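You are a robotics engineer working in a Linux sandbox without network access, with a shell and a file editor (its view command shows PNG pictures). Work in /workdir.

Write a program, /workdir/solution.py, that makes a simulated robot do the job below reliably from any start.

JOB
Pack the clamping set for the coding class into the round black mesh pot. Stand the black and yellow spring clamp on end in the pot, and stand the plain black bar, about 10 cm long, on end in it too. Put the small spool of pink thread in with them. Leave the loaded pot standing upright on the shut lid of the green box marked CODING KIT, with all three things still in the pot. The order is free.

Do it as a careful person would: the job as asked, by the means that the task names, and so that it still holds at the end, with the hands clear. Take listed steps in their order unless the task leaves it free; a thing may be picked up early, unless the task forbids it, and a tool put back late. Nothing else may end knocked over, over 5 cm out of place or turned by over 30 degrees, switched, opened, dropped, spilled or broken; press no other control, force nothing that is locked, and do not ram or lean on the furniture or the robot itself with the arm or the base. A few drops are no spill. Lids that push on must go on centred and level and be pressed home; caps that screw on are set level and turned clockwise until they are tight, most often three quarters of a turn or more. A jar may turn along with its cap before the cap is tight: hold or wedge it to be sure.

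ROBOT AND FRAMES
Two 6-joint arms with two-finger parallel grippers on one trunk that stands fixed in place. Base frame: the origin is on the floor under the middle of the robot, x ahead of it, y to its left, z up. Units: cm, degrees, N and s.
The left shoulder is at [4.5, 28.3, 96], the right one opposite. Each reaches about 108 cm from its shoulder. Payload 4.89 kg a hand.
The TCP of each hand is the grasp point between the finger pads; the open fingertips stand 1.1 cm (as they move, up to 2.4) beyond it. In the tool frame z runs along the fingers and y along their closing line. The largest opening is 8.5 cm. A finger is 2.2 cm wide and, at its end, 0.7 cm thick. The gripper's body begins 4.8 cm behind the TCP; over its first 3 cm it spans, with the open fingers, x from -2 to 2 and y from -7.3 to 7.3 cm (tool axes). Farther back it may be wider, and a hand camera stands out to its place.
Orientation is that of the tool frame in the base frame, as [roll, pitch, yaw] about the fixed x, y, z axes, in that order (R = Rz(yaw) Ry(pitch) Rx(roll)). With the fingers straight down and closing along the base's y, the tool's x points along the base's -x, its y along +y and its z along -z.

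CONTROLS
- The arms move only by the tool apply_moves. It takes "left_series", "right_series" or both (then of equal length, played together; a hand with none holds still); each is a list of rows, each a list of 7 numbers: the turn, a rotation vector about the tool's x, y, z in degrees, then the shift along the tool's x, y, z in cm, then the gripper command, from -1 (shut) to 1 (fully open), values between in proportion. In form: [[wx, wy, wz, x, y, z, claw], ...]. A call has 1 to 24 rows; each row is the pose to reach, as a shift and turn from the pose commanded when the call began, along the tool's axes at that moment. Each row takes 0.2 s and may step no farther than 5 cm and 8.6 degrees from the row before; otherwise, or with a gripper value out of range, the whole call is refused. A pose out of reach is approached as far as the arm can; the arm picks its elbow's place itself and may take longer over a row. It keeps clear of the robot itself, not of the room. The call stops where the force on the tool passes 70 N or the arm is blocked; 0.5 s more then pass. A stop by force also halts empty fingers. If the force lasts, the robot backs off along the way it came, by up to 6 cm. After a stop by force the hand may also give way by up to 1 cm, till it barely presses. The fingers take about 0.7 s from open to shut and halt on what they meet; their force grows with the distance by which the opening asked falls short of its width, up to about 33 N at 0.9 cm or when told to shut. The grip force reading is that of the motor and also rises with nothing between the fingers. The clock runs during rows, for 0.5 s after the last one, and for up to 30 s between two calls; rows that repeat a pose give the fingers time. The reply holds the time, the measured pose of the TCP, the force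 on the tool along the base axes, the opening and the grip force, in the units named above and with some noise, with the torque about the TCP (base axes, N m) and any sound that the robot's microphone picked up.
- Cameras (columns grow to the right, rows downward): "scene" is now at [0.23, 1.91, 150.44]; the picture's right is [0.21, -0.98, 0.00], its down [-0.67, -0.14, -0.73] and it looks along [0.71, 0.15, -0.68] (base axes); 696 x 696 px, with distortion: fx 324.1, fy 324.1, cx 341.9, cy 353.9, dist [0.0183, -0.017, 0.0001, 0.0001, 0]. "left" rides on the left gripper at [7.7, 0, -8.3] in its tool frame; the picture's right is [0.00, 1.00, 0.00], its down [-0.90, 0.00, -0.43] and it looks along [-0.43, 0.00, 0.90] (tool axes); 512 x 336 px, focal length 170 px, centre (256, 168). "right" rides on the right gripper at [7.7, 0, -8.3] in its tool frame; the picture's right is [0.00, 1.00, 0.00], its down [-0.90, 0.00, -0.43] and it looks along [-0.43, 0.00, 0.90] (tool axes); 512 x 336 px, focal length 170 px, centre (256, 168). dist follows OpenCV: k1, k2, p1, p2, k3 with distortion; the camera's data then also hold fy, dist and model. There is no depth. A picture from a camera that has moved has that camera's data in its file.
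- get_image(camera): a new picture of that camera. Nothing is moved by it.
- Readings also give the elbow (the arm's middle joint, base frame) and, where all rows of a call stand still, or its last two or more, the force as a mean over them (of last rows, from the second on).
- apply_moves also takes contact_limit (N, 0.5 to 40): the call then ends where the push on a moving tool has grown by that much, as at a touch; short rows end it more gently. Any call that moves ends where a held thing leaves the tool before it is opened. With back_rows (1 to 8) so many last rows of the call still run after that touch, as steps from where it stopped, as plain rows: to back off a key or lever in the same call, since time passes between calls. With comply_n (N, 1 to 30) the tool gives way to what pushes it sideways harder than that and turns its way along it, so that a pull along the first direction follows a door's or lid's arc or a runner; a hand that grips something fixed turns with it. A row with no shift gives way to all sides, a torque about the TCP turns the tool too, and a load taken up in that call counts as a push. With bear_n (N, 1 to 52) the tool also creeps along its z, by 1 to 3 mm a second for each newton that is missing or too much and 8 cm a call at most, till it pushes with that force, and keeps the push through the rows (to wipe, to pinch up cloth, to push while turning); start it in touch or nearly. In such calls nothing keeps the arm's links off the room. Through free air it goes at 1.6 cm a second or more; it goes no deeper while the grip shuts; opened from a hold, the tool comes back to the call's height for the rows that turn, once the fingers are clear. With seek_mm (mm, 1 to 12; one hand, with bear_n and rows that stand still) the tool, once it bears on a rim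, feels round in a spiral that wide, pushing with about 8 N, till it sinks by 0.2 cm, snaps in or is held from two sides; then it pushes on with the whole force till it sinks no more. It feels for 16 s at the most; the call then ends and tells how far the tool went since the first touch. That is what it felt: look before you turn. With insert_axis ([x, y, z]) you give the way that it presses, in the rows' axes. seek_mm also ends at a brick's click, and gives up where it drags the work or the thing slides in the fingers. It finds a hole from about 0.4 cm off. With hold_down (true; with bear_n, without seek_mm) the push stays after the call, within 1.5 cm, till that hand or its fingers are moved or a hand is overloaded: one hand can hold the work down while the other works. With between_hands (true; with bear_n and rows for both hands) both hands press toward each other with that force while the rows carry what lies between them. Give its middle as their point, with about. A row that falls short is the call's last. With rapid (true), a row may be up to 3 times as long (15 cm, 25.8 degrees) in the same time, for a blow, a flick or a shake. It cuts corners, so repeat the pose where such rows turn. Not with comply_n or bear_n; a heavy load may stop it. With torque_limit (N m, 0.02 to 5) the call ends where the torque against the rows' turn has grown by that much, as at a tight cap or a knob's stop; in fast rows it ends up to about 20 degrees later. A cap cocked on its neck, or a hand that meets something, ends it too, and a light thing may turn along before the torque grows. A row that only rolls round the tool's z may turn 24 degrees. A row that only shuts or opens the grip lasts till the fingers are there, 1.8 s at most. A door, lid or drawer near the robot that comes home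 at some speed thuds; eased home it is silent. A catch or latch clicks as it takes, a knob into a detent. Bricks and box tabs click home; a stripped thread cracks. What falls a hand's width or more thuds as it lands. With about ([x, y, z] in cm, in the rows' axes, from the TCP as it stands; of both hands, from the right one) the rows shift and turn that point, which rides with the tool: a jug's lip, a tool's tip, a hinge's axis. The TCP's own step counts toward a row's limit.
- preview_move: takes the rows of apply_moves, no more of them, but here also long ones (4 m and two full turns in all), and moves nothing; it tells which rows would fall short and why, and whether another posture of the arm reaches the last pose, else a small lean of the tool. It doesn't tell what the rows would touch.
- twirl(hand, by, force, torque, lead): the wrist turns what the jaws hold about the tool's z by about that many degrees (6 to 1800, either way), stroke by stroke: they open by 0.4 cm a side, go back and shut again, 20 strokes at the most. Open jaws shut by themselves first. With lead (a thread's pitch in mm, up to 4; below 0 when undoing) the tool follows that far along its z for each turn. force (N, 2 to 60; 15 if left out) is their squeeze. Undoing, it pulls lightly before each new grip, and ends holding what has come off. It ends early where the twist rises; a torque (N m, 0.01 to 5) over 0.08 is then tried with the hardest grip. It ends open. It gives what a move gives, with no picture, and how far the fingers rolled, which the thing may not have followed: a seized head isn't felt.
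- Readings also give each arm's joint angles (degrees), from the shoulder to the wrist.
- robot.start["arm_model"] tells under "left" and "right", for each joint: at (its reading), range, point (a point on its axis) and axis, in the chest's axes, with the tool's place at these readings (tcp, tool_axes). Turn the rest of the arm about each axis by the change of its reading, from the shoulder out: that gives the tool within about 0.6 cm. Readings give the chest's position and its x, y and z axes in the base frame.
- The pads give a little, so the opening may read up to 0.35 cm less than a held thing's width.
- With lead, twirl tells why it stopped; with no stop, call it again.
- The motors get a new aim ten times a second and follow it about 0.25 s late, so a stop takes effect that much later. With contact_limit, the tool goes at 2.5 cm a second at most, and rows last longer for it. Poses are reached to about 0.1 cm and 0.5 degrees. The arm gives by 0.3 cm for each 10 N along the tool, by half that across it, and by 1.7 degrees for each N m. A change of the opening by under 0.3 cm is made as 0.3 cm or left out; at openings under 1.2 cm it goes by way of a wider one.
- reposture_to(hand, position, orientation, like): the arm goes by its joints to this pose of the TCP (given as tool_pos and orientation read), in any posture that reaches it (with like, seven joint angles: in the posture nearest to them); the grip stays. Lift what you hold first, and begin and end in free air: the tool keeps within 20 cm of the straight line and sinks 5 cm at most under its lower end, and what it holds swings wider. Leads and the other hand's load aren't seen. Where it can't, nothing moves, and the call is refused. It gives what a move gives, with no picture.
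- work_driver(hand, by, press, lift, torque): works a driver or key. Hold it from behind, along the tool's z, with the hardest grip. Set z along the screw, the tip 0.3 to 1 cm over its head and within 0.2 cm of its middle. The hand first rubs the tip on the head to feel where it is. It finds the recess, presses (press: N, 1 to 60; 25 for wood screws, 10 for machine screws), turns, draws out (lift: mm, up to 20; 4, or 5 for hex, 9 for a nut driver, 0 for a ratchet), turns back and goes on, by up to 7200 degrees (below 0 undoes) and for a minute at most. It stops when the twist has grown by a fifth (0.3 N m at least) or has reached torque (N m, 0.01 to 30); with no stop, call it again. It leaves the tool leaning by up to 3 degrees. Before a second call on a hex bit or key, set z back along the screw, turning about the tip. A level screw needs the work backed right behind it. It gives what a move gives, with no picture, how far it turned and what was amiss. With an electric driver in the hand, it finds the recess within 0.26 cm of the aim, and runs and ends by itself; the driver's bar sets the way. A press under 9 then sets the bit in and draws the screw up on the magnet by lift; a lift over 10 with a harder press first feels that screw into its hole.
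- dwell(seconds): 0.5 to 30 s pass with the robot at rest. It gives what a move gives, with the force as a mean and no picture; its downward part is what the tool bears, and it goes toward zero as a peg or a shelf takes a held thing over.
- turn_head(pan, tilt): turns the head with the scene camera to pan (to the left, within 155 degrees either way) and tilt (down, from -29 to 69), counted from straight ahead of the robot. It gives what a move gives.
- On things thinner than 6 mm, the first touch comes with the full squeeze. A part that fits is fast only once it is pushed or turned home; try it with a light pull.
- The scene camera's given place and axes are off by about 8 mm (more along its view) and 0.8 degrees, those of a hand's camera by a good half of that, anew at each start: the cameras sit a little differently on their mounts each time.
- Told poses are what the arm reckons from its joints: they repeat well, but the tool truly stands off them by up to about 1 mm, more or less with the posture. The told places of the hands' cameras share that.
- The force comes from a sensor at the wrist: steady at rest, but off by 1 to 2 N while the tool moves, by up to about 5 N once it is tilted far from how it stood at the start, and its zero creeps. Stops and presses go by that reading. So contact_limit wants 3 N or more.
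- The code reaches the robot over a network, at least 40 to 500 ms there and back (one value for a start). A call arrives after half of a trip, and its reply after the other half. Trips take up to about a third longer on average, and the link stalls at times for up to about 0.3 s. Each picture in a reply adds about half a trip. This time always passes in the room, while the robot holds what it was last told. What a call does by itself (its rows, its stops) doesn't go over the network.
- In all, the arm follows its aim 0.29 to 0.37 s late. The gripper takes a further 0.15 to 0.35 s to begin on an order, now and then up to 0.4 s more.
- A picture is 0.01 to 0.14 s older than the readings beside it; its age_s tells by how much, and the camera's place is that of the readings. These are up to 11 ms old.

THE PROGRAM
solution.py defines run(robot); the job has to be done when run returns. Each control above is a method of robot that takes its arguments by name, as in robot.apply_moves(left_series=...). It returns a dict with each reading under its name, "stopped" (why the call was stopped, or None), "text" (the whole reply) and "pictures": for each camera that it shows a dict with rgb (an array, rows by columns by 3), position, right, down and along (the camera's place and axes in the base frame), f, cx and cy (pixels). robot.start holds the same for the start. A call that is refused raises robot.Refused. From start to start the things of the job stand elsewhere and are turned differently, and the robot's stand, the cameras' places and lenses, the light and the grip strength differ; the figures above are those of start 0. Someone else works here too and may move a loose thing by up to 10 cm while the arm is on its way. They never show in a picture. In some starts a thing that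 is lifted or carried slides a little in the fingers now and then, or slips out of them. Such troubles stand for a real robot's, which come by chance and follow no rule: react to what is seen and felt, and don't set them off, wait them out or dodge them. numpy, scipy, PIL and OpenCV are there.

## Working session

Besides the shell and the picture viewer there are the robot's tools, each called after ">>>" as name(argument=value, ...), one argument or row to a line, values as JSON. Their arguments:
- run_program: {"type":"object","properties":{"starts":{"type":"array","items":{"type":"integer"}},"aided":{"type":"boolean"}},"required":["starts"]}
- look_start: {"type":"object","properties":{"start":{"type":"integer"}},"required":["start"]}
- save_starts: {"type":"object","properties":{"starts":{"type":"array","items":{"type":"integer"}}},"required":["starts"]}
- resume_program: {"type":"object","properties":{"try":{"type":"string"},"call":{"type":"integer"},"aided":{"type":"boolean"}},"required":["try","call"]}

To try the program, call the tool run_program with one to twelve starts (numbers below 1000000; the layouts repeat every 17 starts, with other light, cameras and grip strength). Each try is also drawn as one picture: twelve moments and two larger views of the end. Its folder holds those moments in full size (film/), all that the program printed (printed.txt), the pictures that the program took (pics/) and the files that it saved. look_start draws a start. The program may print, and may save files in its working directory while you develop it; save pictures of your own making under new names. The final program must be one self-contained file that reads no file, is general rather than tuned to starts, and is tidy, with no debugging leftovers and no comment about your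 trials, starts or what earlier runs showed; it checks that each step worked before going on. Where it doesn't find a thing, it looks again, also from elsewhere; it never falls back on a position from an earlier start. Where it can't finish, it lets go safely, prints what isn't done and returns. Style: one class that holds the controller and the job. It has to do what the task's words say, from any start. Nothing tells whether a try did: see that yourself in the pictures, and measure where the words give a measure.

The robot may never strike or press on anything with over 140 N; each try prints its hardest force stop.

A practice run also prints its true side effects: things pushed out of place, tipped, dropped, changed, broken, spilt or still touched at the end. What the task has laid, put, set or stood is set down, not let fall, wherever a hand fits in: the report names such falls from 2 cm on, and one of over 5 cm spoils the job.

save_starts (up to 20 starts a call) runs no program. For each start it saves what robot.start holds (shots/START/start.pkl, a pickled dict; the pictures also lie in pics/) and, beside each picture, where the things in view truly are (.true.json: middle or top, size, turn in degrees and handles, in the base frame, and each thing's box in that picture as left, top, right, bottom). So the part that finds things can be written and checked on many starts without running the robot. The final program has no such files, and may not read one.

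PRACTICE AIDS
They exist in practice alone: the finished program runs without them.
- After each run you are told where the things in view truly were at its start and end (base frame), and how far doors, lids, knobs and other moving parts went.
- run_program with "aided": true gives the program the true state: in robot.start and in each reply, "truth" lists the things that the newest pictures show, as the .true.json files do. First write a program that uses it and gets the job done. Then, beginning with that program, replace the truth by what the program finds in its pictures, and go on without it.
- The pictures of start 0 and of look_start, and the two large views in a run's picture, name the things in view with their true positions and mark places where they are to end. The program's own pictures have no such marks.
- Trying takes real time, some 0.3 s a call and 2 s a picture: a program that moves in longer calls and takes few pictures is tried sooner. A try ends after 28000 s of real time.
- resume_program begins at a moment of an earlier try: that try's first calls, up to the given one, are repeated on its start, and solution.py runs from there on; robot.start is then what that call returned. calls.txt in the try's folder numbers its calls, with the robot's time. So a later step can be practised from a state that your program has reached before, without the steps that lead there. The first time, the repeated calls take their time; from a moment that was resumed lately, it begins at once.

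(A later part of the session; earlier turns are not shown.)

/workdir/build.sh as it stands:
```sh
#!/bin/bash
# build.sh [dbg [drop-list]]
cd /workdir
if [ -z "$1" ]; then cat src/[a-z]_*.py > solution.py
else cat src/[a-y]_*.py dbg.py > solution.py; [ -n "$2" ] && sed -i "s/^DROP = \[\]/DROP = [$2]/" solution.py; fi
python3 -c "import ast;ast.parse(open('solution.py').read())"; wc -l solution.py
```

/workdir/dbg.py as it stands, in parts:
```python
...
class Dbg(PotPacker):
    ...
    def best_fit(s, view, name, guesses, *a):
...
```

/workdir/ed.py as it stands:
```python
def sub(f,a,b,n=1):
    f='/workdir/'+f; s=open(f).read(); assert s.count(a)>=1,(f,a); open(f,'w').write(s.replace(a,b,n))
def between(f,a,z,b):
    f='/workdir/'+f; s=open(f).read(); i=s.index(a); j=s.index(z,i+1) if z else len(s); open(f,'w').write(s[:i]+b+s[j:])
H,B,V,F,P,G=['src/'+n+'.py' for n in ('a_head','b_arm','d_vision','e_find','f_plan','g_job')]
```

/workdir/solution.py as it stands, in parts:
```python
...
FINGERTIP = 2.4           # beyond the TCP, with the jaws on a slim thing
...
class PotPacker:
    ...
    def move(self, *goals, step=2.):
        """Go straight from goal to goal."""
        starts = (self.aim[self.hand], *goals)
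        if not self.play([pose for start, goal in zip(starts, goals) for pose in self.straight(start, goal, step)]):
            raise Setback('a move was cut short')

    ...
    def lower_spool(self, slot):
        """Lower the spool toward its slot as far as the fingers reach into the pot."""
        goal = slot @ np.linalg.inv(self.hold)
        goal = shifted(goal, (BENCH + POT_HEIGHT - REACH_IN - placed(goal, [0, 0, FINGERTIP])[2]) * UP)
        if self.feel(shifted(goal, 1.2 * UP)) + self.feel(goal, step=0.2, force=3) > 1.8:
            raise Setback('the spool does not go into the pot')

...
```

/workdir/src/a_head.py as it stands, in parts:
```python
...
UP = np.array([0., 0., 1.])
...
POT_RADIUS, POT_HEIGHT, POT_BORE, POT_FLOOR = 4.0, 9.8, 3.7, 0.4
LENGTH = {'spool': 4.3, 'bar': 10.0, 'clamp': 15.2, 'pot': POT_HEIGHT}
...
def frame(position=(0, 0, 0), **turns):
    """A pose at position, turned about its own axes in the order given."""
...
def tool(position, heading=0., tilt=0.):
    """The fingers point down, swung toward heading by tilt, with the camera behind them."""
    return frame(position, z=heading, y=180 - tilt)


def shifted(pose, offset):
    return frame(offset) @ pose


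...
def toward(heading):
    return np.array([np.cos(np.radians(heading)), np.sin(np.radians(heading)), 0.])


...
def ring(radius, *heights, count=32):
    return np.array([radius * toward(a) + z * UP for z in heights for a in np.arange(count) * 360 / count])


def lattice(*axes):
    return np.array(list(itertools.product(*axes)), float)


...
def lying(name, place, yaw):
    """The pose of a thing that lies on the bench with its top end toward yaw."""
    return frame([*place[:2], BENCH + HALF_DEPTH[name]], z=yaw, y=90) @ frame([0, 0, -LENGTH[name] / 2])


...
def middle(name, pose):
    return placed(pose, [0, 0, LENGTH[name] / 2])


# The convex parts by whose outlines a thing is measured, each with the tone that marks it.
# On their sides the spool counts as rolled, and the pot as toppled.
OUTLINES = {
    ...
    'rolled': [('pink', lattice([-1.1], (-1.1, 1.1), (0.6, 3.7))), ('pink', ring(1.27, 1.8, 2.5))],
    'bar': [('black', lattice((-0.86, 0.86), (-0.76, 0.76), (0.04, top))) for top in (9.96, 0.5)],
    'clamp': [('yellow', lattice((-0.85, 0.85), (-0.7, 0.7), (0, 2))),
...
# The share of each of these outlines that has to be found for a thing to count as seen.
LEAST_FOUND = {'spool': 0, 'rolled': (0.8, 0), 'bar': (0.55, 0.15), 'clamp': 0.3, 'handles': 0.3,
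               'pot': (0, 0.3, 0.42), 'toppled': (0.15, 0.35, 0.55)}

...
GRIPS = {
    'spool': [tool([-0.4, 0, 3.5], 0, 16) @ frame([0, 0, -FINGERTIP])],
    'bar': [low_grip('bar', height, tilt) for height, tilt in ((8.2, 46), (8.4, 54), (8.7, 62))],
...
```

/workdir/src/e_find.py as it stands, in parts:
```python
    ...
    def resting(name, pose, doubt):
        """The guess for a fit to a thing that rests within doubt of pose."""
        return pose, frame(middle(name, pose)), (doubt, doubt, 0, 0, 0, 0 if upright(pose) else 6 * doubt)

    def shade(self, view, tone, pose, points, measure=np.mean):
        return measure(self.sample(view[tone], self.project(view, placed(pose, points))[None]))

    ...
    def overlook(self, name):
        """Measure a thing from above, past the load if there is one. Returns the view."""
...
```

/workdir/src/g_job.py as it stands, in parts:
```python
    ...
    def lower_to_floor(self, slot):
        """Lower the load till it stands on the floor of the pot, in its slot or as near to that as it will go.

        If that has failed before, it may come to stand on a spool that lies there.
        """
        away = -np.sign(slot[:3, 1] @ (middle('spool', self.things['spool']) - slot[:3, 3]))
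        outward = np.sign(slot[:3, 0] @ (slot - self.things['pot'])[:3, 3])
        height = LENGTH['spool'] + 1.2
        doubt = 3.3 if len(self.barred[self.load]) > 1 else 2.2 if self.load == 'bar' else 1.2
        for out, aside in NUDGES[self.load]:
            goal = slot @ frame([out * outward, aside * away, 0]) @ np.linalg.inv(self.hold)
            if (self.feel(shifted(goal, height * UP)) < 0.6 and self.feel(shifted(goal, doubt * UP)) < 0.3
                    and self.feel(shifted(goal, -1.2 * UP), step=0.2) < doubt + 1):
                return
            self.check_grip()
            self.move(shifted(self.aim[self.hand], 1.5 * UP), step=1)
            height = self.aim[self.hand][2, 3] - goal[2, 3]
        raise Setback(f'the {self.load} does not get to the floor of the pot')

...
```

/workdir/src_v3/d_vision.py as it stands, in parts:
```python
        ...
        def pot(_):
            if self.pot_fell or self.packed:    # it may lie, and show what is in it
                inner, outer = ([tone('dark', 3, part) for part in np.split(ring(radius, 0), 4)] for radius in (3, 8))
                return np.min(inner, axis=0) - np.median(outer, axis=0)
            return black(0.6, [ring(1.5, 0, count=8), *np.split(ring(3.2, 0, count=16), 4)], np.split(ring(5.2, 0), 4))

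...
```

```bash
cd /workdir && cat src/e_find.py src/f_plan.py
```

```text
    def find_lid(self, views, heights):
        """The middle of the widest level, green top that stands on the bench."""
        heights = ndimage.grey_closing(heights, (5, 5))
        widest = np.zeros(MAP_SHAPE, bool)
        for level in range(int(FLAT), 45):
            top = ndimage.binary_opening(np.abs(heights - level) < 1.7, np.ones((12, 12)))
            if top.sum() > widest.sum() and np.mean(self.plan_view(views, 'green', level)[::2, ::2][top] > 0) > 0.4:
                widest = top
        if not widest.any():
            raise Setback('the kit box is not to be seen')
        return map_points(1)[widest].mean(0) + np.median(heights[widest]) * UP

    def sweep(self):
        """Views from a row of places high over the bench; after a setback, from another row."""
        reach, height = ((49, 131), (54, 127), (45, 128))[self.setbacks % 3]
        views = []
        for y in range(62, -19, -10):
            pose = tool([reach, y * SIDE[self.hand], height], 0, 18)
            if self.joints(self.hand, pose) is not None:
                self.travel(pose)
                views.append(self.look())
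        return views

    def survey(self):
        """Calibrate both hands' cameras, map the bench and find everything on it."""
        low = []
        for hand, ys in (('right', (10, -5, -20, -35)), ('left', (0, 15, 30, 45))):
            self.use(hand)
            self.jaws(OPEN)
            pictures = []
            for y in ys:
                self.travel(tool([43 + 3 * (self.setbacks % 3), y, 112]))
                pictures.append(self.picture())
            self.calibrate(pictures, self.measured(hand))
            low += [self.prepare(picture) for picture in pictures]
        self.chart(low, self.sweep())

    def chart(self, low, high):
        """Make the map, from views that were taken low and high over the bench."""
        heights = self.stereo_heights(high)
        self.lid = self.find_lid(high, heights)
        for name in ('pot', 'clamp', 'spool', 'bar'):
            self.things[name] = self.search(name, low + high)
            near = map_distance(placed(self.things[name], BODIES[name])) < 3.7
            heights[near & (heights < (POT_HEIGHT + 4 if name == 'pot' else FLAT + 3))] = 0
        solid = (heights[..., None] >= np.arange(70)) & (heights[..., None] > FLAT)
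        self.room = ndimage.distance_transform_edt(~solid) - 0.5
        plain = (self.plan_view(high, 'light', 0) > 0.4) & (self.plan_view(high, 'colour', 0) < 0.1)
        for name, pose in self.things.items():
            plain |= map_distance(placed(pose, BODIES[name]), 0.5) < 3
        self.bare = ndimage.distance_transform_edt(ndimage.binary_closing(plain))[::2, ::2] / 2
        self.first_views = high

    # ------------------------------------------------------------------ keeping track of the things

    def with_contents(self, name):
        return [name, *self.packed] if name == 'pot' else [name]

    def note(self, name, pose):
        """Take note of a thing's new pose. What is in the pot goes along with it."""
        change = pose @ np.linalg.inv(self.things[name])
        for part in self.with_contents(name):
            self.things[part] = change @ self.things[part]

    def seek(self, name):
        """Look over the whole bench for a thing that is not where it was."""
        if name == 'bar' and self.fell_at_pot and len(self.doubted[name]) >= 2:
            self.packed.append(name)    # black on black, it does not show in the pot
            self.things[name] = self.things['pot']
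        else:
            pose = self.search(name, self.sweep())
            if name == 'pot' and upright(self.things[name]):
                pose[:3, :3] = self.things[name][:3, :3]
            self.note(name, pose)
        self.lost.remove(name)
        if name not in ('pot', *self.packed):
            self.overlook(name)

    def miss(self, name):
        """A thing is not to be seen in its place. The pot is first looked for twice more near by."""
        self.doubted[name].append(middle(name, self.things[name]))
        if name != 'pot' or len(self.doubted[name]) % 3 == 0:
            self.lost.append(name)
        raise Setback(f'the {name} is not where it was')

    @staticmethod
    def resting(name, pose, doubt):
        """The guess for a fit to a thing that rests within doubt of pose."""
        return pose, frame(middle(name, pose)), (doubt, doubt, 0, 0, 0, 0 if upright(pose) else 6 * doubt)

    def shade(self, view, tone, pose, points, measure=np.mean):
        return measure(self.sample(view[tone], self.project(view, placed(pose, points))[None]))

    def see_through(self, view, pose):
        """How little like solid metal the foot of a toppled pot looks."""
        band = ring(3.9, 0.55, 0.85, count=48)
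        return (self.shade(view, 'black', pose, band[band[:, 0] < -1.5], np.std)
                + 0.4 * self.shade(view, 'light', pose, ring(2.6, POT_FLOOR)))

    def refine(self, view, name, doubt):
        """The pose of a thing that rests about where it is thought to, or None if the view denies that."""
        pose = self.things[name]
        place = middle(name, pose)
        on_end = pose if upright(pose) else standing(place)
        toppled = [pose] * (not upright(pose)) + [lying(name, place, yaw) for yaw in range(0, 360, 30)]

        def fitted(outline, poses, roaming=False):
            if roaming:
                roamed = [self.fit(view, outline, *self.resting(name, pose, 6))[0] for pose in poses]
                poses = poses[:1] + [pose for pose in roamed if self.room_at(middle(name, pose) + 8 * UP) > 3
                                     and np.linalg.norm(middle(name, pose) - place) < 13]
            return self.best_fit(view, outline, [self.resting(name, pose, doubt) for pose in poses], 0.05)

        if name == 'spool':
            stood, rolled = fitted(name, [on_end]), fitted('rolled', toppled)
            if stood is None or self.shade(view, 'pink', stood, ring(0.9, LENGTH[name])) > 0.3:
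                return rolled
            return stood if upright(pose) or rolled is None else rolled
        if name != 'pot':
            pose = fitted(name, [pose])
            face = lattice([-0.8], (-0.4, 0, 0.4), range(1, 10))
            return None if pose is None or name == 'bar' and self.shade(view, 'colour', pose, face) > 0.125 else pose
        pose = fitted('toppled', toppled, True) if self.pot_fell or self.doubted[name] or not upright(pose) else None
        if pose is None:
            return fitted(name, [on_end], True)
        return min(pose, pose @ frame([0, 0, POT_HEIGHT], x=180),
                   key=lambda way: self.see_through(view, way) - 0.015 * way[:3, 2] @ self.things[name][:3, 2])

    def confirm(self, view, name, doubt):
        """Measure a thing where it is thought to be. It is a setback if it lies much farther off than doubt."""
        before, pose = self.things[name], self.refine(view, name, doubt)
        if pose is None:
            self.miss(name)
        self.note(name, pose)
        if max(np.divide(apart(before, pose), (1, 8))) > 3 * doubt:
            raise Setback(f'the {name} is off its place')

    def glimpse_pot(self, view):
        """Measure the pot in a close view that shows only part of it. Returns whether it is there."""
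        pose, _, merit = self.fit(view, 'pot', *self.resting('pot', self.things['pot'], 0.5))
        if merit > 0.08:
            self.note('pot', pose)
        return merit > 0.08

    def find_in_pot(self, view, name):
        """Measure the spool, or the clamp by its handles, in the pot. Returns whether it is there."""
        foot, before = shifted(self.things['pot'], POT_FLOOR * UP)[:3, 3], self.things[name]
        if name == 'spool':
            places = middle(name, before), foot, *(foot + ring(1.7, 0, count=8))
            poses = [standing(place) for place in places]
            poses += [lying(name, foot + side * toward(yaw + 90), yaw) for yaw in range(0, 180, 30) for side in (-1, 1)]
            pose = self.best_fit(view, name, [self.resting(name, shifted(pose, POT_FLOOR * UP), 0.6) for pose in poses])
        else:
            poses = [before] * (name in self.packed) + [frame(foot, z=yaw) for yaw in range(0, 180, 30)]
            pose = self.best_fit(view, 'handles', [(pose, pose, (0.6, 0.6, 0.7, 6, 10, 12)) for pose in poses], 0.1)
        if pose is None or np.linalg.norm(middle(name, pose)[:2] - foot[:2]) > POT_BORE:
            return False
        if name == 'spool' and name not in self.packed:    # the mesh can look like a flange, but is less even
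            uneven = self.shade(view, 'black', pose, np.vstack([ring(r, LENGTH[name]) for r in (0.65, 1)]), np.std)
            if uneven > 0.125 and self.shade(view, 'pink', pose, ring(0.7, LENGTH[name] / 2)) < 0.25:
                return False
        self.things[name] = pose
        return True

    def overlook(self, name):
        """Measure a thing from above, past the load if there is one. Returns the view."""
        place = standing(middle(name, self.things[name]))
        aside = 0 if self.load is None else -9 if self.hold[1, 3] > 0 else 9
        headings = np.roll((0, -30, 30), sum(map(len, self.doubted.values())))
        lowest = 31 if self.pot_fell or 'clamp' in self.packed + self.lost else 24
        poses = [place @ frame(z=heading) @ tool([ahead, aside, lowest + up], 0, 10)
                 for up in (0, 4, 9) for heading in headings for ahead in (3, 0)]
        if self.load is None and self.joints(self.hand, self.freest(poses)) is None:
            self.use(self.other(self.hand))
        pose = self.freest(poses)
        if self.joints(self.hand, pose) is None:
            self.miss(name)
        self.travel(pose)
        view = self.look()
        self.confirm(view, name, 0.8)
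        self.doubted[name] = []
        return view

    # ------------------------------------------------------------------ planning

    def slots(self, heading, side, wall):
        """Where each thing is to stand if the clamp is brought along heading.

        The spool and the bar share the far half of the pot; the clamp leans in over them from the near
        wall (-1), or else, if things have shifted in the pot, from the far one (1).
        """
        foot = self.things['pot'][:3, 3]
        return {'spool': frame(foot, z=heading - 44 * side) @ frame([2.15, 0, POT_FLOOR]),
                'bar': frame(foot, z=heading + 37 * side) @ frame([2.4, 0, POT_FLOOR]),
                'clamp': frame(foot, z=heading) @ frame([1.8 * wall, 0, POT_FLOOR], y=-7 * wall),
                'pot': frame(foot, z=heading)}

    def likenesses(self, name):
        """The poses that all fit a thing as it rests. The pot is taken square to the clamp in it."""
        pose = self.things[name]
        if not upright(pose):
            return [pose] if name in ('clamp', 'pot') else [pose, pose @ frame([0, 0, LENGTH[name]], x=180)]
        headings = range(-180, 180, 20)
        if name == 'pot' and 'clamp' in self.packed:
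            headings = bearing(self.things['clamp'][:3, 0]) + lattice((0, 180), range(-30, 31, 10)).sum(1)
        return [frame(pose[:3, 3], z=heading) for heading in headings]

    def room_to_take(self, hand, name, grasp, obstacles):
        poses = grasp, grasp @ frame([0, 0, -APPROACH[name]]), shifted(grasp, 6 * UP), shifted(grasp, LIFT * UP)
        return min(AMPLE, *[self.clearance(hand, pose, obstacles, SPREAD[name]) for pose in poses])

    def ways_to_take(self, name, grips):
        """For each hand and grip the roomiest way to take a thing: (room, hand, grip, the thing's pose).

        The more attempts have failed, the more chance has a say, so that other ways get their turn.
        """
        ways, random = [], np.random.default_rng(self.setbacks)
        for hand in SIDE:
            obstacles = self.obstacles(hand, name)
            for rank, grip in enumerate(grips):
                rooms = [(self.room_to_take(hand, name, pose @ grip, obstacles)
                          - 0.1 * min(self.fumbles, 5) ** 2 * random.random(), pose) for pose in self.likenesses(name)]
                room, pose = max(rooms, key=lambda way: way[0] + 0.2 * way[1][0, 0])
                handiness = 0.003 * SIDE[hand] * pose[1, 3] - 0.4 * rank / len(grips)
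                ways.append((room + handiness, hand, grip, pose))
        return sorted(ways, key=lambda way: -way[0])

    def room_to_place(self, hand, name, goal, obstacles):
        if name == 'pot':
            return self.room_to_take(hand, name, goal, obstacles)
        poses = shifted(goal, (2 if name == 'spool' else 0) * UP), shifted(goal, (POT_HEIGHT + 2) * UP)
        return min(AMPLE, *[self.clearance(hand, pose, obstacles, WIDTH[name] + 1) for pose in poses])

    def plan(self, name):
        """How to pack a thing so that the rest of the job stays easy: (hand, grip, its pose now, its slot).

        Of the ways to arrange the pot that keep clear of what is in it, the roomiest for the arms is taken.
        Returns None if there is too little room.
        """
        ways = {'pot': [(AMPLE, hand, GRIPS['pot'][0], None) for hand in SIDE]}
        for other in ORDER:
            if other == self.load:
                ways[other] = [(AMPLE, self.hand, np.linalg.inv(self.hold), None)]
            elif other not in self.packed:
                ways[other] = self.ways_to_take(other, GRIPS[other])
        obstacles = {hand: self.obstacles(hand, *LENGTH) for hand in SIDE}
        foot, refused, layouts = self.things['pot'], self.barred[name], []
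        sides, walls = ([1], (-1, 1)) if name == 'clamp' else ((1, -1), [-1])
        for heading, side, wall in itertools.product(range(-100, 101, 10), sides, walls):
            slots = self.slots(heading, side, wall)
            gaps = [gap(placed(slots[new], BODIES[new]), placed(self.things[old], BODIES[old]))
                    for old in self.packed for new in set(ORDER) - set(self.packed)]
            crowding = sum(max(0.2 - width, 0) for width in gaps) / (1 + len(refused))
            refusals = sum(np.exp(-apart(slots[name], foot @ slot)[0] ** 2 / 2) for slot in refused)
            layouts.append((5 * crowding + 4 * refusals + (wall > 0) + abs(heading) / 200, slots))
        best = (-np.inf, None)
        for cost, slots in sorted(layouts, key=lambda layout: layout[0]):
            if 1.3 * AMPLE - cost <= best[0]:
                break
            choice = dict.fromkeys(ways, (0, None))
            for other, options in ways.items():
                for room, hand, grip, pose in options:
                    if room > choice[other][0]:
                        room = min(room, self.room_to_place(hand, other, slots[other] @ grip, obstacles[hand]))
                        if room > choice[other][0]:
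                            choice[other] = room, (hand, grip, pose, slots[other])
            rooms = [room for room, _ in choice.values() if room > 0]
            merit = 0.3 * sum(rooms) / len(choice) + min(rooms, default=0) - cost
            if merit > best[0] and choice[name][0] > (0 if self.load else TIGHT):
                best = (merit, choice[name][1])
        return best[1]

    def open_place(self):
        """A pose on the bare bench in which the load can be left, and then be taken again with ease.

        With it comes the pose in which to let go: a thing that has swung in the fingers may have to be
        stood there at a slant, on its foot. One that cannot be stood up as it is held is laid down.
        """
        name, here = self.load, self.aim[self.hand][:3, 3]
        obstacles = {hand: self.obstacles(hand) for hand in SIDE}
        others = obstacles[self.hand]
        if self.pot_fell:    # it may have bounced anywhere near
            others = np.vstack([others, [*self.things['pot'][:2, 3], BENCH - 5, 16]])

        def margin(pose):
            body = placed(pose, BODIES[name])
            bare = ndimage.map_coordinates(self.bare, (body[:, :2] - MAP_CORNER).T, order=1)
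            return min(5, gap(body, others), *(bare - body[:, 3])) - 0.03 * np.linalg.norm(middle(name, pose) - here)

        def ease(pose, slant):
            grip = (OTHER_GRIPS if stands and not upright(pose) else GRIPS)[name][0]
            now = self.room_to_take(self.hand, name, pose @ slant @ np.linalg.inv(self.hold), others)
            later = max(self.room_to_take(hand, name, pose @ grip, obstacles[hand]) for hand in SIDE)
            return min(now, later, margin(pose)) + 0.1 * margin(pose)

        stands = name in ('spool', 'pot')
        places = list(itertools.product(lattice(range(46, 78, 4), range(-35, 61, 5)), range(-180, 180, 30)))
        for on_end, angle in [(stands, 0), *[(False, angle) for angle in ([0] if stands else (20, 40, 60))]]:
            poses = sorted([standing(*place) if on_end else lying(name, *place) for place in places], key=margin)[-200:]
            eases = [ease(pose, frame(y=-angle)) for pose in poses]
            if max(eases) > 0:
                return poses[np.argmax(eases)], poses[np.argmax(eases)] @ frame(y=-angle)
        raise Setback(f'there is no place to leave the {name}')

    def freest(self, poses):
        """The first of poses that leaves the hand at work ample room, or else the roomiest."""
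        obstacles, load = self.obstacles(self.hand), self.carried()
        return max(poses, key=lambda pose: min(AMPLE, self.clearance(self.hand, pose, obstacles, OPEN, load, True)))
```

```bash
cd /workdir && cat src/d_vision.py; cat dbg.py; cat cs.sh sb.sh
```

```text
    # ------------------------------------------------------------------ pictures

    def picture(self):
        return self.robot.get_image(camera=self.hand)['pictures'][self.hand]

    def look(self):
        return self.prepare(self.picture())

    def prepare(self, picture):
        """A picture of the hand at work, with the camera's place corrected and the tones sorted out."""
        axes = np.array([picture['right'], picture['down'], picture['along']])
        view = {'axes': axes, 'position': picture['position'] + self.mount_error[self.hand] @ axes,
                'f': picture['f'], 'centre': np.array([picture['cx'], picture['cy']]) - 0.5, 'rgb': picture['rgb']}
        rgb = cv2.GaussianBlur(picture['rgb'].astype(np.float32), (0, 0), 0.6) * self.white_gain[self.hand]
        red, green, blue = cv2.split(rgb)
        grey = (red + green + blue) / 3
        view['light'] = np.minimum(grey / np.float32(np.percentile(grey[:200], 85) + 1), 1.5)
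        view['dark'] = 1 - np.minimum(view['light'], 1)
        view['black'] = -0.5 * np.log(view['light'] + 0.06)
        view['colour'] = np.ptp(rgb, axis=2) / (grey + 20)
        view['green'] = green - np.maximum(1.08 * red, 0.95 * blue)
        view['yellow'] = np.clip((np.minimum(green, 3 * red - 2.2 * green) - blue) / (red + 20) * 4 - 0.7, 0, 1)
        view['pink'] = np.clip(np.minimum(red - green, 4 * (blue - green) + 0.15 * red) / (red + 10) * 3.5 - 0.25, 0, 1)
        return view

    @staticmethod
    def project(view, points):
        local = (points - view['position']) @ view['axes'].T
        return (view['centre'] + view['f'] * local[..., :2] / np.maximum(local[..., 2:], 0.1)).astype(np.float32)

    @staticmethod
    def sample(image, pixels):
        return cv2.remap(image, pixels.astype(np.float32), None, cv2.INTER_LINEAR, borderMode=cv2.BORDER_REPLICATE)

    @staticmethod
    def in_sight(pixels):
        """Whether these pixels lie in the picture and clear of the open gripper."""
        aside = np.abs(pixels[..., 0] - 255.5)
        lowest = np.interp(aside, [0, 40, 50, 90, 130, 256], [280, 280, 190, 190, 240, 265])
        return (aside < 255) & (pixels[..., 1] > 0) & (pixels[..., 1] < lowest)

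    def outline(self, view, corners, spacing=3.):
        """Points in space along the outline of a convex part, and their outward normals in the picture."""
        pixels = self.project(view, corners)
        hull = cv2.convexHull(pixels, returnPoints=False)[:, 0]
        sides = np.roll(pixels[hull], -1, 0) - pixels[hull]
        lengths = np.linalg.norm(sides, axis=1) + 1e-6
        count = int(np.clip(lengths.sum() / spacing, 6, 70))
        along = np.interp((np.arange(count) + 0.5) / count * lengths.sum(),
                          np.r_[0, np.cumsum(lengths)], np.arange(len(hull) + 1))
        side, share = along.astype(int), (along % 1)[:, None]
        points = corners[hull[side]] * (1 - share) + corners[np.roll(hull, -1)[side]] * share
        return points, sides[side][:, ::-1] * [1, -1] / lengths[side, None]

    def contrast(self, view, tone, points, normals, reach):
        """By how much the tone is stronger just inside the outline than just outside it."""
        pixels = self.project(view, points)
        return self.sample(view[tone], pixels - reach * normals) - self.sample(view[tone], pixels + reach * normals)

    def fit(self, view, name, pose, pivot, spread):
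        """Move a thing's pose till its outlines lie on the picture's edges.

        The pose may shift and turn in the axes of pivot; spread tells how far that is to be expected
        (three shifts, three turns). Returns the pose, each part's share of outline that was found,
        and a merit by which to compare fits.
        """
        spread = np.array(spread, float)
        random = np.random.default_rng(0)
        held = np.linalg.inv(pivot) @ pose
        best, scatter = np.zeros(6), np.eye(6)

        def pivots(draws):
            moves = np.tile(np.eye(4), (len(draws), 1, 1))
            moves[:, :3, :3] = Rotation.from_rotvec(draws[:, 3:] * spread[3:], degrees=True).as_matrix()
            moves[:, :3, 3] = draws[:, :3] * spread[:3]
            return pivot @ moves

        def scores(draws, reach):
            now, tried = pivots(best[None])[0], pivots(draws)
            for tone, corners in OUTLINES[name]:
                points, normals = self.outline(view, placed(now @ held, corners))
                points = placed(np.linalg.inv(now), points) @ tried[:, :3, :3].transpose(0, 2, 1)
                yield self.contrast(view, tone, points + tried[:, None, :3, 3], normals, reach)

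        for reach, count in ((4, 3000), (3, 1000), (2, 600), (2, 600), (1.5, 600), (1.5, 600), (1.2, 600), (1.2, 600)):
            draws = best + random.standard_normal((count, 6)) @ scatter
            draws[0] = best
            merit = np.hstack(list(scores(draws, reach))).mean(1) - 0.002 * (draws ** 2).sum(1)
            elite = draws[np.argsort(-merit)[:25]]
            best = elite[0]
            scatter = 1.3 * np.linalg.cholesky((elite - best).T @ (elite - best) / 25 + 1e-5 * np.eye(6)).T
        parts = list(scores(best[None], 2))
        found = [float((part > 0.15).mean()) for part in parts]
        return pivots(best[None])[0] @ held, found, np.mean([part.mean() for part in parts]) - 0.002 * best @ best

    def best_fit(self, view, name, guesses, lead=0., least=0.):
        """The pose from the best of the fits to (pose, pivot, spread), or None if it finds too little.

        The first of the guesses stands unless another one beats it by lead.
        """
        fits = [self.fit(view, name, *guess) for guess in guesses]
        pose, found, merit = max(fits, key=lambda fit: fit[2] + lead * (fit is fits[0]))
        return pose if merit > 0.14 and np.all(found >= np.maximum(LEAST_FOUND[name], least)) else None

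    def calibrate(self, pictures, pose):
        """Take the camera's colour cast from the bench, and its true place from the open fingertips.

        The last of the pictures was taken with the tool at pose.
        """
        colours = []
        for picture in pictures:
            pixels = self.project(self.prepare(picture), lattice(range(54, 70), range(-26, 50), [BENCH]))
            colours.extend(self.sample(picture['rgb'], pixels[self.in_sight(pixels)][None])[0].astype(np.float32))
        grey = np.mean(colours, axis=1)
        darkest, lightest = np.percentile(grey, (30, 80))
        bench = np.median(np.array(colours)[(grey > darkest) & (grey < lightest)], axis=0)
        self.white_gain[self.hand] = bench.mean() / bench
        view = self.prepare(dict(pictures[-1], rgb=np.max([picture['rgb'] for picture in pictures], axis=0)))
        seen, found, _ = self.fit(view, 'pads', pose, pose, (0.5, 0.5, 0.5, 0, 0, 0))
        if np.mean(found) < 0.25:
            raise Setback('the fingertips are not to be seen')
        self.mount_error[self.hand] += view['axes'] @ (pose[:3, 3] - seen[:3, 3])

    # ------------------------------------------------------------------ the bench as a whole

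    def plan_view(self, views, tone, height, rank=0.5):
        """The tone on a level plane, in half cells of the map; rank picks among what the views show there."""
        points = map_points(0.5) + height * UP
        layers = []
        for view in views:
            pixels = self.project(view, points)
            layers.append(np.where(self.in_sight(pixels), self.sample(view[tone], pixels), np.inf))
        count = np.isfinite(layers).sum(0)
        chosen = np.take_along_axis(np.sort(layers, axis=0), np.rint((count - 1) * rank).astype(int)[None], 0)[0]
        return np.where(count > 0, chosen, 0).astype(np.float32)

    def match(self, name, views):
        """How well each half cell of the map would do as a thing's middle, and with which yaw."""
        planes = {}
        sides = 2 if self.room is None else 5    # what has fallen may lie against something dark

        def tone(kind, height, points, yaw=0):
            if (kind, height) not in planes:
                plane = self.plan_view(views, kind, height, 0.5 if kind == 'dark' else 0.7)
                planes[kind, height] = np.pad(plane, 24, mode='edge')
            plane = planes[kind, height]
            cells = np.rint(placed(frame(z=yaw), points)[:, :2] * 2).astype(int) + 24
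            return sum(plane[i:i + plane.shape[0] - 48, j:j + plane.shape[1] - 48] for i, j in cells) / len(cells)

        def black(height, inside, outside, yaw=0):
            """How much darker all parts inside are than the darker of the parts outside."""
            body = np.max([tone('light', height, part, yaw) for part in inside], axis=0)
            around = np.sort([tone('light', height, part, yaw) for part in outside], axis=0)[:sides].mean(0)
            return (around - body) / (around + 0.1) * np.clip(2.5 - 5 * body, 0, 1)

        def spool(_):
            around = ring(4.5, 0, count=16)
            return tone('pink', 1, ring(0.5, 0, count=4)) - 3 * tone('pink', 1, around) - 6 * tone('yellow', 1, around)

        def pot(_):
            if self.pot_fell or self.packed:    # it may lie, and show what is in it
                inner, outer = ([tone('dark', 3, part) for part in np.split(ring(radius, 0), 4)] for radius in (3, 8))
                return np.min(inner, axis=0) - np.median(outer, axis=0)
            return black(0.6, [ring(1.5, 0, count=8), *np.split(ring(3.2, 0, count=16), 4)], np.split(ring(5.2, 0), 4))

        def bar(yaw):
            inside = [lattice(xs, [0], [0]) for xs in ((-4, -3), (-1.5, 0, 1.5), (3, 4))]
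            sides = [lattice(xs, [y], [0]) for xs in ((-4, -2.5, -1), (1, 2.5, 4)) for y in (-2, 2)]
            return black(1.2, inside, sides + [lattice([x], (-0.5, 0.5), [0]) for x in (-6.2, 6.2)], yaw)

        def clamp(yaw):
            tips = [tone('yellow', 1.8, lattice(xs, [y], [0]), yaw) for xs, y in
                    (((-7, -6.2), 0), ((4.3, 5.4, 6.5), 4.05), ((4.3, 5.4, 6.5), -4.05))]
            arms = lattice((-3.5, -1.5, 0.5, 2), (-2.1, 2.1), [0])
            gap = lattice((4.5, 6, 7.5), (-1, 1), [0])
            shade = np.clip(6 * (tone('dark', 1.8, arms, yaw) - tone('dark', 1.8, gap, yaw)), 0, 1)
            return (np.min(tips, axis=0) - 2 * tone('yellow', 1.8, np.vstack([arms, gap]), yaw)) * shade

        score, yaws = {'spool': (spool, [0]), 'pot': (pot, [0]),
                       'bar': (bar, range(0, 180, 6)), 'clamp': (clamp, range(0, 360, 5))}[name]
        scores = np.array([score(yaw) for yaw in yaws])
        return np.maximum(scores.max(0), 0), np.take(yaws, scores.argmax(0))

    def search(self, name, views):
        """The likeliest pose of a thing on the bench. Clutter that was there before counts for little."""
        scores, yaws = self.match(name, views)
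        scores *= scores == ndimage.maximum_filter(scores, 11)
        points = map_points(0.5)
        if self.room is not None:
            clutter, solid = (np.kron(cells <= 0, np.ones((2, 2))) for cells in (self.bare, self.room[..., 12]))
            scores -= 0.8 * ndimage.maximum_filter(clutter * self.match(name, self.first_views)[0], 5)
            scores *= (1 - solid) * (1 - 0.3 * clutter)
            scores *= 0.6 + 0.4 * np.exp(-(map_distance([middle(name, self.things[name])], 0.5) / 20) ** 2)
        beyond = np.maximum(np.abs(points[..., :2] - WORK_MIDDLE) - WORK_SPAN, 0)
        scores *= np.exp(-np.sum(beyond ** 2, axis=2) / 300)
        for place in self.doubted[name]:
            scores[map_distance([place], 0.5) < 3] *= 0.85 if name == 'pot' else 0.6
        for other in set(self.things) - {name, self.load, *self.packed, *self.lost}:
            scores[map_distance(placed(self.things[other], BODIES[other]), 0.5) < 2] *= 0.3
        best = np.unravel_index(np.argmax(scores), scores.shape)
        return standing(points[best]) if name in ('spool', 'pot') else lying(name, points[best], yaws[best])

    def stereo_heights(self, views):
        """Heights over the bench, from a row of views that the camera took going sideways."""
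        matcher = cv2.StereoSGBM_create(0, 96, 5, P1=200, P2=800, disp12MaxDiff=1, preFilterCap=31, uniquenessRatio=12,
                                        speckleWindowSize=60, speckleRange=1, mode=cv2.STEREO_SGBM_MODE_HH)
        votes = np.zeros((*MAP_SHAPE, 50), int)
        for first, second in zip(views[1:], views):
            base = second['position'] - first['position']
            axes = Rotation.align_vectors([[1, 0, 0], [0, 0, 1]], [base, first['axes'][2]], [np.inf, 1])[0].as_matrix()
            lens = np.array([[first['f'], 0, first['centre'][0]], [0, first['f'], first['centre'][1]], [0, 0, 1]])
            pair = []
            for view in (first, second):
                image = (255 * (cv2.GaussianBlur(view['rgb'], (0, 0), 0.7) / 255) ** 0.6).astype(np.uint8)
                warp = lens @ axes @ view['axes'].T @ np.linalg.inv(lens)
                image = cv2.warpPerspective(image, warp, image.shape[1::-1])
                pair.append(cv2.copyMakeBorder(image, 0, 0, 96, 0, cv2.BORDER_REPLICATE))
            disparity = matcher.compute(*pair)[:, 96:] / 16
            rows, columns = np.nonzero(disparity > 12)
            shift = disparity[rows, columns]
            valid = self.in_sight(np.c_[columns, rows]) & self.in_sight(np.c_[columns - shift, rows])
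            rays = np.c_[columns, rows, np.ones_like(rows)] @ np.linalg.inv(lens).T @ axes
            points = first['position'] + rays * (first['f'] * np.linalg.norm(base) / shift)[:, None]
            cells = np.rint(points - [*MAP_CORNER, BENCH]).astype(int)
            dark, colour = first['dark'][rows, columns], first['colour'][rows, columns]
            shadow = (cells[:, 2] < 12) & (dark < 0.85) & (colour < np.where(dark > 0.55, 0.2, 0.13))
            valid &= ~shadow & ((dark > 0.3) | (colour > 0.13))    # the bare bench gives false matches
            hit = np.zeros(votes.shape, bool)
            hit[tuple(cells[valid & ((cells >= 0) & (cells < votes.shape)).all(1)].T)] = True
            votes += ndimage.maximum_filter(hit, (1, 1, 3))
        heights = ((votes >= 2) * (np.arange(50) - 0.5)).max(2)
        return ndimage.grey_opening(ndimage.grey_closing(heights, (2, 2)), (2, 2))


import pickle, sys, time, traceback, builtins
NAMES = {'spool': 'thread spool', 'pot': 'pen pot', 'bar': 'black spacer bar', 'clamp': 'spring clamp'}
CHEAT = False
DROP = []
def truepose(n, t):
    if n == 'pot' or n == 'spool' and t['tilt'] < 45: return frame([*t['centre'][:2], t['foot_top_z'][0]])
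    if n == 'bar': return lying(n, t['centre'], t['yaw'] + 90)
    if n == 'spool': return None
    return lying(n, placed(frame(t['centre'], z=t['yaw']), [0, -2.2, 0]), t['yaw'] + 180)
class Dbg(PotPacker):
    log, truth, trace, nfit = [], {}, [], 0
    def say(s, *a):
        s.trace.append(f"{s.state['time']:6.1f} " + ' '.join(str(np.round(x, 2).tolist()) if isinstance(x, (np.ndarray, float, list, np.floating)) else str(x) for x in a))
    def picture(s):
        r = s.robot.get_image(camera=s.hand); T = {t['name']: t for t in r.get('truth', [])}; s.truth.update(T)
        tag = '/'.join(f.name for f in traceback.extract_stack()[:-1] if f.name not in ('look', 'run', 'advance', '<module>', 'attempt', 'pack') and hasattr(PotPacker, f.name))
        s.log.append(dict(tag=tag, hand=s.hand, pic=r['pictures'][s.hand], truth=T, aim=s.aim[s.hand], load=s.load, hold=s.hold, things=dict(s.things), packed=list(s.packed), mount=s.mount_error[s.hand].copy(), gain=s.white_gain[s.hand], fits=[], time=s.state['time'], opening=s.state[s.hand + '_opening']))
        if 'survey' not in tag and 'sweep' not in tag:
            s.say('PIC', len(s.log) - 1, tag, *[f"{n}:{T[N]['centre']} t{T[N]['tilt']} z{T[N]['foot_top_z'][0]}" for n, N in NAMES.items() if N in T and (n == s.load or n in s.packed or n == 'pot')])
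        return r['pictures'][s.hand]
    def fit(s, view, name, pose, pivot, spread):
        out = super().fit(view, name, pose, pivot, spread); s.tried = getattr(s, 'tried', []) + [(name, pose, pivot, spread, *out)]
        return out
    def best_fit(s, view, name, guesses, *a):
        s.tried = []; res = super().best_fit(view, name, guesses, *a)
        k = int(np.argmax([f[6] + (a[0] if a and i == 0 else 0) for i, f in enumerate(s.tried)])); f = s.tried[k]; s.log[-1]['fits'].append(f); out = f[4]; err = ''
        name = name.replace('handles', 'clamp').replace('toppled', 'pot').replace('rolled', 'spool')
        if NAMES[name] in s.log[-1]['truth']:
            c = s.truth[NAMES[name]]['centre']
            err = min([placed(out, [0, y, LENGTH[name] / 2]) - c for y in ((2.2, -2.2) if name == 'clamp' else (0,))], key=np.linalg.norm)
        s.say('  fit', name, f'{k}/{len(s.tried)}', 'found', f[5], 'm', float(f[6]), 'moved', np.array(apart(f[1], out)), 'err', err, 'NONE' if res is None else '')
        return res
    def refine(s, view, name, *a):
        pose = s.things[name]; out = super().refine(view, name, *a)
        if CHEAT and NAMES[name] in s.log[-1]['truth']:
            tp = truepose(name, s.truth[NAMES[name]])
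            if tp is not None and np.linalg.norm(middle(name, tp) - middle(name, pose)) < 2.5 and (out is None or np.linalg.norm(middle(name, tp) - middle(name, out)) > 0.6):
                s.say('  CHEAT', name); builtins.print('CHEAT', name, len(s.log) - 1)
                if name in ('spool', 'pot'): return shifted(pose, (tp - pose)[:3, 3]) if upright(pose) else tp
                return tp if tp[:3, 2] @ pose[:3, 2] > 0 else tp @ frame([0, 0, LENGTH[name]], x=180)
        return out
    way, dropped = 0, not DROP
    def play(s, poses, **o):
        what, D = (DROP or [(0, 0)])[int(abs(s.robot.start['left_tool_pos'][0] * 100 + s.robot.start['right_tool_pos'][1] * 100)) % max(1, len(DROP))]
        if s.load == what and not s.stopgap and not s.dropped:
            for k, (a, b) in enumerate(zip([s.aim[s.hand]] + poses, poses)):
                s.way += apart(a, b)[0]
                if s.way > D:
                    s.dropped = True; super().play(poses[:k]); s.opening[s.hand] = min(8.35, WIDTH[what] + 1); super().play(poses[k:k + 2]); s.jaws(0)
                    builtins.print('DROP', what, D, np.round((s.aim[s.hand] @ s.hold)[:3, 3]).tolist(), s.state[s.hand + '_opening']); s.say('PRINT DROP', what, D); return False
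        ok = super().play(poses, **o); h = s.hand
        snd = [l[:80] for l in s.state['text'].split('\n') if 'sound' in l or 'heard' in l]
        why = s.state['stopped'] or ''
        if not ok or snd: s.say('  STOP', h, 'touch' if 'as much as was asked' in why else why[:110], 'short', (s.aim[h] - poses[-1])[:3, 3], 'F', s.state[h + '_contact_force'], 'op', s.state[h + '_opening'], 'z', s.aim[h][2, 3], *snd)
        return ok
    def jaws(s, w):
        super().jaws(w)
        if w < 1: s.say('  grip', s.state[s.hand + '_opening'], s.state[s.hand + '_grasp_force'])
    def glimpse_pot(s, view):
        r = super().glimpse_pot(view); f = s.tried[-1]; s.log[-1]['fits'].append(f); s.say('  glimpse', float(f[6]), apart(f[1], f[4])[0]); return r
    def plan(s, name):
        t = time.process_time(); w = super().plan(name)
        s.say('plan', name, *([w[0], 'tilt', float(np.degrees(np.arccos(-w[1][2, 2]))), 'slot', bearing(w[3][:3, 0])] if w else [None]), 'cpu', time.process_time() - t)
        return w
    def search(s, name, views):
        p = super().search(name, views); s.say('search', name, middle(name, p), 'true', s.truth.get(NAMES[name], {}).get('centre'), s.truth.get(NAMES[name], {}).get('tilt')); return p
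    def survey(s):
        super().survey(); s.say('survey lid', s.lid, 'true', s.truth.get('kit box', {}).get('centre'), 'mount', s.mount_error['left'], s.mount_error['right'])
def run(robot):
    global print
    j = Dbg(robot)
    said = []
    def print(*a):
        j.say('PRINT', *a); said.append(a[0].replace('Setback: ', '').replace('the ', '').replace('is not where it was', '?').replace('a move was cut short', 'cut'))
    try: j.run()
    finally:
        builtins.print(' '.join(f'{k}x{len(list(g))}'.replace('.x1', '.') for k, g in itertools.groupby(said)))
        pickle.dump(dict(log=j.log, room=None if j.room is None else j.room.astype(np.float16), bare=j.bare, lid=j.lid), open('log.pkl', 'wb')); open('trace.txt', 'w').write('\n'.join(j.trace) + '\n')
#!/bin/bash
# cs.sh RUN FROM N : very compact trace (no routine pot/spool fits, no truth of unmoved things)
sed -n "/$2/,\$p" runs/$1/trace.txt | grep -v "fit spool.*m 0.[2-6].*\] $\|fit pot 0.*m 0.[23].*\] $" | sed 's/, /,/g; s/ t0 z81.[59]//g; s/ cpu.*//; s/found //; s/inspect_pot\/overlook/insp/; s/stopped in row//; s/; the commanded pose is now the measured one//; s/(.* hand): //; s/Setback: //; s/  */ /g' | sed "${4:-s/xx//}" | cut -c1-170 | head -$3
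#!/bin/bash
# sb.sh RUN BEFORE AFTER [max]: context of the setbacks
grep -B$2 -A$3 PRINT runs/$1/trace.txt | sed 's/, /,/g; s/ t0 z81.[59]//g; s/ cpu.*//; s/found //; s/inspect_pot\/overlook/insp/; s/stopped in row//; s/; the commanded pose is now the measured one//; s/(.* hand): //' | cut -c1-190 | head -${4:-40}
```

```bash
cd /workdir && cat t_ls.py; cat ds.py | head -40; ls runs | tail -15; cp -r src src_v4
```

```text
from ds import *
import glob
OUTLINES['x']=[('pink',ring(1.27,0.4,3.9)),('light',ring(1.38,0,0.35)),('light',ring(1.38,3.95,4.3))]
# 1. rolled fits in the pot
for d in sorted(glob.glob('runs/02[4-7]*/log.pkl')):
    L=pickle.load(open(d,'rb'))['log']; J=PotPacker(Fake); out=[]; k=0
    for i,e in enumerate(L):
        P=e['truth'].get('pen pot'); S=e['truth'].get('thread spool')
        if not e['tag'].startswith('inspect') or e['load'] or not P or not S or P['tilt']>10 or len(e['packed'])>2: continue
        if np.linalg.norm(np.subtract(S['centre'],P['centre'])[:2])>3.5: continue
        ly=45<S['tilt']<135; k+=not ly
        if not ly and k>1: continue
        v=view_of(J,e); foot=np.array(P['centre'])
        G=[J.resting('spool',shifted(lying('spool',foot+s*toward(y+90),y),0.4*UP),0.8) for y in range(0,180,30) for s in (-1,1)]
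        f=max((J.fit(v,'x',*g) for g in G),key=lambda f:f[2])
        if ly: out.append(f"{i}:{np.round(f[1],1).tolist()} m{f[2]:.2f} e{np.linalg.norm(middle('spool',f[0])[:2]-S['centre'][:2]):.1f} y{(bearing(f[0][:3,2])-S['yaw']+45)%90-45:.0f}/{bearing(f[0][:3,2])%180:.0f}")
        elif f[1][0]>0.5: out.append(f"UP{i}:{np.round(f[1],1).tolist()} m{f[2]:.2f}")
    if out: print(d[5:-8],' | '.join(out[:6]),flush=True)
from t_vis import *
from vf import view_of, draw
J=PotPacker(Fake)
def entries(runs, want):
    for d in runs:
        L=pickle.load(open(f'runs/{d}/log.pkl','rb'))['log']; hold0=None; last=None
        for i,e in enumerate(L):
            if e['load']!=last or e['tag'].endswith('take') and e['load']: hold0=e['hold']
            last=e['load']; e['hold0']=hold0; e['id']=f'{d.split("_")[0]}_{d.split("start")[1]}:{i}'
            if want(e): e['view']=view_of(J,e); yield e
R1=[f'011_start{s}' for s in (0,3,4,5,6,7)]+[f'008_start{s}' for s in (0,1,2)]
def score(v,parts,pose,reach=1.2):
    return [J.contrast(v,t,P[None],N,reach).mean() for t,c in parts for P,N in [J.outline(v,placed(pose,c),2.)]]
026_start52
026_start56
027_start58
027_start59
027_start60
027_start61
027_start62
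027_start63
027_start64
027_start65
027_start66
027_start67
027_start68
027_start69
028_start63
```

```bash
cd /workdir && sed -i 's/elif f\[1\]\[0\]>0.5:/elif f[1][0]>0.3 and min(f[1])>0.15:/' t_ls.py && time python3 t_ls.py
```

```text
024_start47 23:[0.7, 1.0, 0.6] m0.36 e0.1 y-0/11 | 32:[0.7, 1.0, 0.6] m0.37 e0.1 y2/17
025_start52 56:[0.7, 1.0, 0.5] m0.35 e0.3 y-3/180
026_start51 23:[0.8, 1.0, 0.7] m0.50 e0.2 y3/54 | 30:[0.9, 1.0, 0.6] m0.49 e0.0 y3/54 | 63:[0.5, 1.0, 1.0] m0.43 e0.2 y3/67 | 74:[0.4, 0.8, 1.0] m0.42 e0.1 y3/67 | 86:[0.6, 0.8, 1.0] m0.47 e0.1 y3/67 | 97:[0.5, 0.8, 1.0] m0.42 e0.1 y0/64
027_start59 23:[0.5, 0.6, 0.4] m0.29 e0.8 y-2/1 | 26:[0.7, 0.9, 0.7] m0.46 e0.5 y-2/1 | 43:[0.5, 0.4, 0.8] m0.27 e0.7 y-1/2
027_start60 23:[0.5, 0.6, 0.7] m0.33 e0.2 y4/2 | 30:[0.5, 0.3, 0.4] m0.21 e0.4 y-2/176
027_start61 23:[1.0, 0.9, 1.0] m0.56 e0.1 y-0/105 | 30:[1.0, 1.0, 1.0] m0.56 e0.1 y1/98 | 33:[0.9, 0.8, 0.6] m0.47 e0.4 y-2/95
real	0m49.357s
user	0m46.597s
sys	0m1.445s
```

```bash
cd /workdir && python3 - <<'E'
from ed import *
sub(H,"""# On their sides the spool counts as rolled, and the pot as toppled.""","""# On their sides the spool counts as rolled, or in the dark pot as tumbled, and the pot as toppled.""")
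sub(H,"""    'bar': [('black', lattice((-0.86""","""    'tumbled': [('pink', ring(1.27, 0.4, 3.9)), ('light', ring(1.38, 0, 0.35)), ('light', ring(1.38, 3.95, 4.3))],
    'bar': [('black', lattice((-0.86""")
sub(H,"""LEAST_FOUND = {'spool': 0, 'rolled': (0.8, 0), 'bar': (0.55, 0.15), 'clamp': 0.3, 'handles': 0.3,
               'pot': (0, 0.3, 0.42), 'toppled': (0.15, 0.35, 0.55)}""","""LEAST_FOUND = {'spool': 0, 'rolled': (0.8, 0), 'tumbled': (0.38, 0.25, 0.25), 'bar': (0.55, 0.15), 'clamp': 0.3,
               'handles': 0.3, 'pot': (0, 0.3, 0.42), 'toppled': (0.15, 0.35, 0.55)}""")
sub(H,"tool([-0.4, 0, 3.5], 0, 16)","tool([-0.4, 0, 3.1], 0, 16)")
between(F,"    def find_in_pot(self","    def overlook(self","""    def spool_in_pot(self, view, foot):
        \"\"\"The pose of the spool as it lies or stands on the pot's floor round foot, or None.\"\"\"
        def fitted(outline, poses, doubt):
            return self.best_fit(view, outline, [self.resting('spool', shifted(pose, POT_FLOOR * UP), doubt)
                                                 for pose in poses])

        pose = fitted('tumbled', [lying('spool', foot + side * toward(yaw + 90), yaw)
                                  for yaw in range(0, 180, 30) for side in (-1, 1)], 0.8)
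        if pose is not None:
            return pose
        places = middle('spool', self.things['spool']), foot, *(foot + ring(1.7, 0, count=8))
        pose = fitted('spool', map(standing, places), 0.6)
        if pose is None or 'spool' in self.packed:
            return pose
        top = np.vstack([ring(radius, LENGTH['spool']) for radius in (0.65, 1)])
        even = self.shade(view, 'black', pose, top, np.std) < 0.125    # the mesh can look like a flange, but less so
        return pose if even or self.shade(view, 'pink', pose, ring(0.7, LENGTH['spool'] / 2)) > 0.25 else None

    def find_in_pot(self, view, name):
        \"\"\"Measure the spool, or the clamp by its handles, in the pot. Returns whether it is there.\"\"\"
        foot = shifted(self.things['pot'], POT_FLOOR * UP)[:3, 3]
        if name == 'spool':
            pose = self.spool_in_pot(view, foot)
        else:
            poses = [self.things[name]] * (name in self.packed) + [frame(foot, z=yaw) for yaw in range(0, 180, 30)]
            pose = self.best_fit(view, 'handles', [(pose, pose, (0.6, 0.6, 0.7, 6, 10, 12)) for pose in poses], 0.1)
        if pose is None or np.linalg.norm(middle(name, pose)[:2] - foot[:2]) > POT_BORE:
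            return False
        self.things[name] = pose
        return True

""")
sub(P,"""    def slots(self, heading, side, wall):
        \"\"\"Where each thing is to stand if the clamp is brought along heading.

        The spool and the bar share the far half of the pot; the clamp leans in over them from the near
        wall (-1), or else, if things have shifted in the pot, from the far one (1).
        \"\"\"
        foot = self.things['pot'][:3, 3]
""","""    def slots(self, heading, side, nose):
        \"\"\"Where each thing is to stand if the clamp is brought along heading.

        The spool and the bar share the far half of the pot. The clamp leans in over them, with its nose
        that far beyond the middle: by the near wall, or if things have shifted in the pot, by the far one.
        \"\"\"
        foot = self.things['pot'][:3, 3]
        lean = np.sign(nose) * np.degrees(np.arctan2(abs(nose) - 0.65, POT_HEIGHT - POT_FLOOR))
""")
sub(P,"frame([1.8 * wall, 0, POT_FLOOR], y=-7 * wall)","frame([nose, 0, POT_FLOOR], y=-lean)")
sub(P,"""        sides, walls = ([1], (-1, 1)) if name == 'clamp' else ((1, -1), [-1])
        for heading, side, wall in itertools.product(range(-100, 101, 10), sides, walls):
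            slots = self.slots(heading, side, wall)""","""        sides, noses = ([1], (-1.8, -2.35, 1.8, 2.35)) if name == 'clamp' else ((1, -1), [-1.8])
        for heading, side, nose in itertools.product(range(-100, 101, 10), sides, noses):
            slots = self.slots(heading, side, nose)""")
sub(P,"(wall > 0) + abs(heading) / 200","(nose > 0) + 2 * (abs(nose) - 1.8) + abs(heading) / 200")
sub(G,"""        doubt = 3.3 if len(self.barred[self.load]) > 1 else 2.2 if self.load == 'bar' else 1.2""","""        doubt = 3.3 if len(self.barred[self.load]) > 3 else 1.5 if self.load == 'bar' else 1.2""")
sub(G,"If that has failed before, it may come to stand on a spool that lies there.","If that has failed time and again, it may come to stand on a spool that lies there.")
s=open('dbg.py').read()
s=s.replace(".replace('rolled', 'spool')",".replace('rolled', 'spool').replace('tumbled', 'spool')")
open('dbg.py','w').write(s)
E
grep -n "spool_in_pot" -A3 src/e_find.py | head -20; ./build.sh dbg; awk 'length>120' src/*.py
```

```text
146:    def spool_in_pot(self, view, foot):
147-        """The pose of the spool as it lies or stands on the pot's floor round foot, or None."""
148-        def fitted(outline, poses, doubt):
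149-            return self.best_fit(view, outline, [self.resting('spool', shifted(pose, POT_FLOOR * UP), doubt)
--
168:            pose = self.spool_in_pot(view, foot)
169-        else:
170-            poses = [self.things[name]] * (name in self.packed) + [frame(foot, z=yaw) for yaw in range(0, 180, 30)]
171-            pose = self.best_fit(view, 'handles', [(pose, pose, (0.6, 0.6, 0.7, 6, 10, 12)) for pose in poses], 0.1)
1404 solution.py
            layouts.append((5 * crowding + 4 * refusals + (nose > 0) + 2 * (abs(nose) - 1.8) + abs(heading) / 200, slots))
```

```bash
cd /workdir && python3 - <<'E'
from ed import *
sub(P,"""            layouts.append((5 * crowding + 4 * refusals + (nose > 0) + 2 * (abs(nose) - 1.8) + abs(heading) / 200, slots))""","""            awkwardness = (nose > 0) + 2 * (abs(nose) - 1.8) + abs(heading) / 200
            layouts.append((5 * crowding + 4 * refusals + awkwardness, slots))""")
s=open('dbg.py').read()
s=s.replace("DROP = []\n","DROP = []\nTOPPLE = False\n")
s=s.replace("    def jaws(s, w):","""    def lower_spool(s, slot):
        if not TOPPLE: return super().lower_spool(slot)
        pads = s.aim[s.hand] @ frame([0, 0, FINGERTIP])
        s.move(pads @ frame(y=-20) @ frame([0, 0, -FINGERTIP]))
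    def jaws(s, w):""",1)
open('dbg.py','w').write(s)
s=open('build.sh').read()
s=s.replace("solution.py; fi","solution.py; [ -n \"$3\" ] && sed -i 's/^TOPPLE = False/TOPPLE = True/' solution.py; fi")
open('build.sh','w').write(s)
E
./build.sh dbg "" t; grep -n "^TOPPLE" solution.py; awk 'length>120' src/*.py
```

```text
1410 solution.py
1332:TOPPLE = True
```

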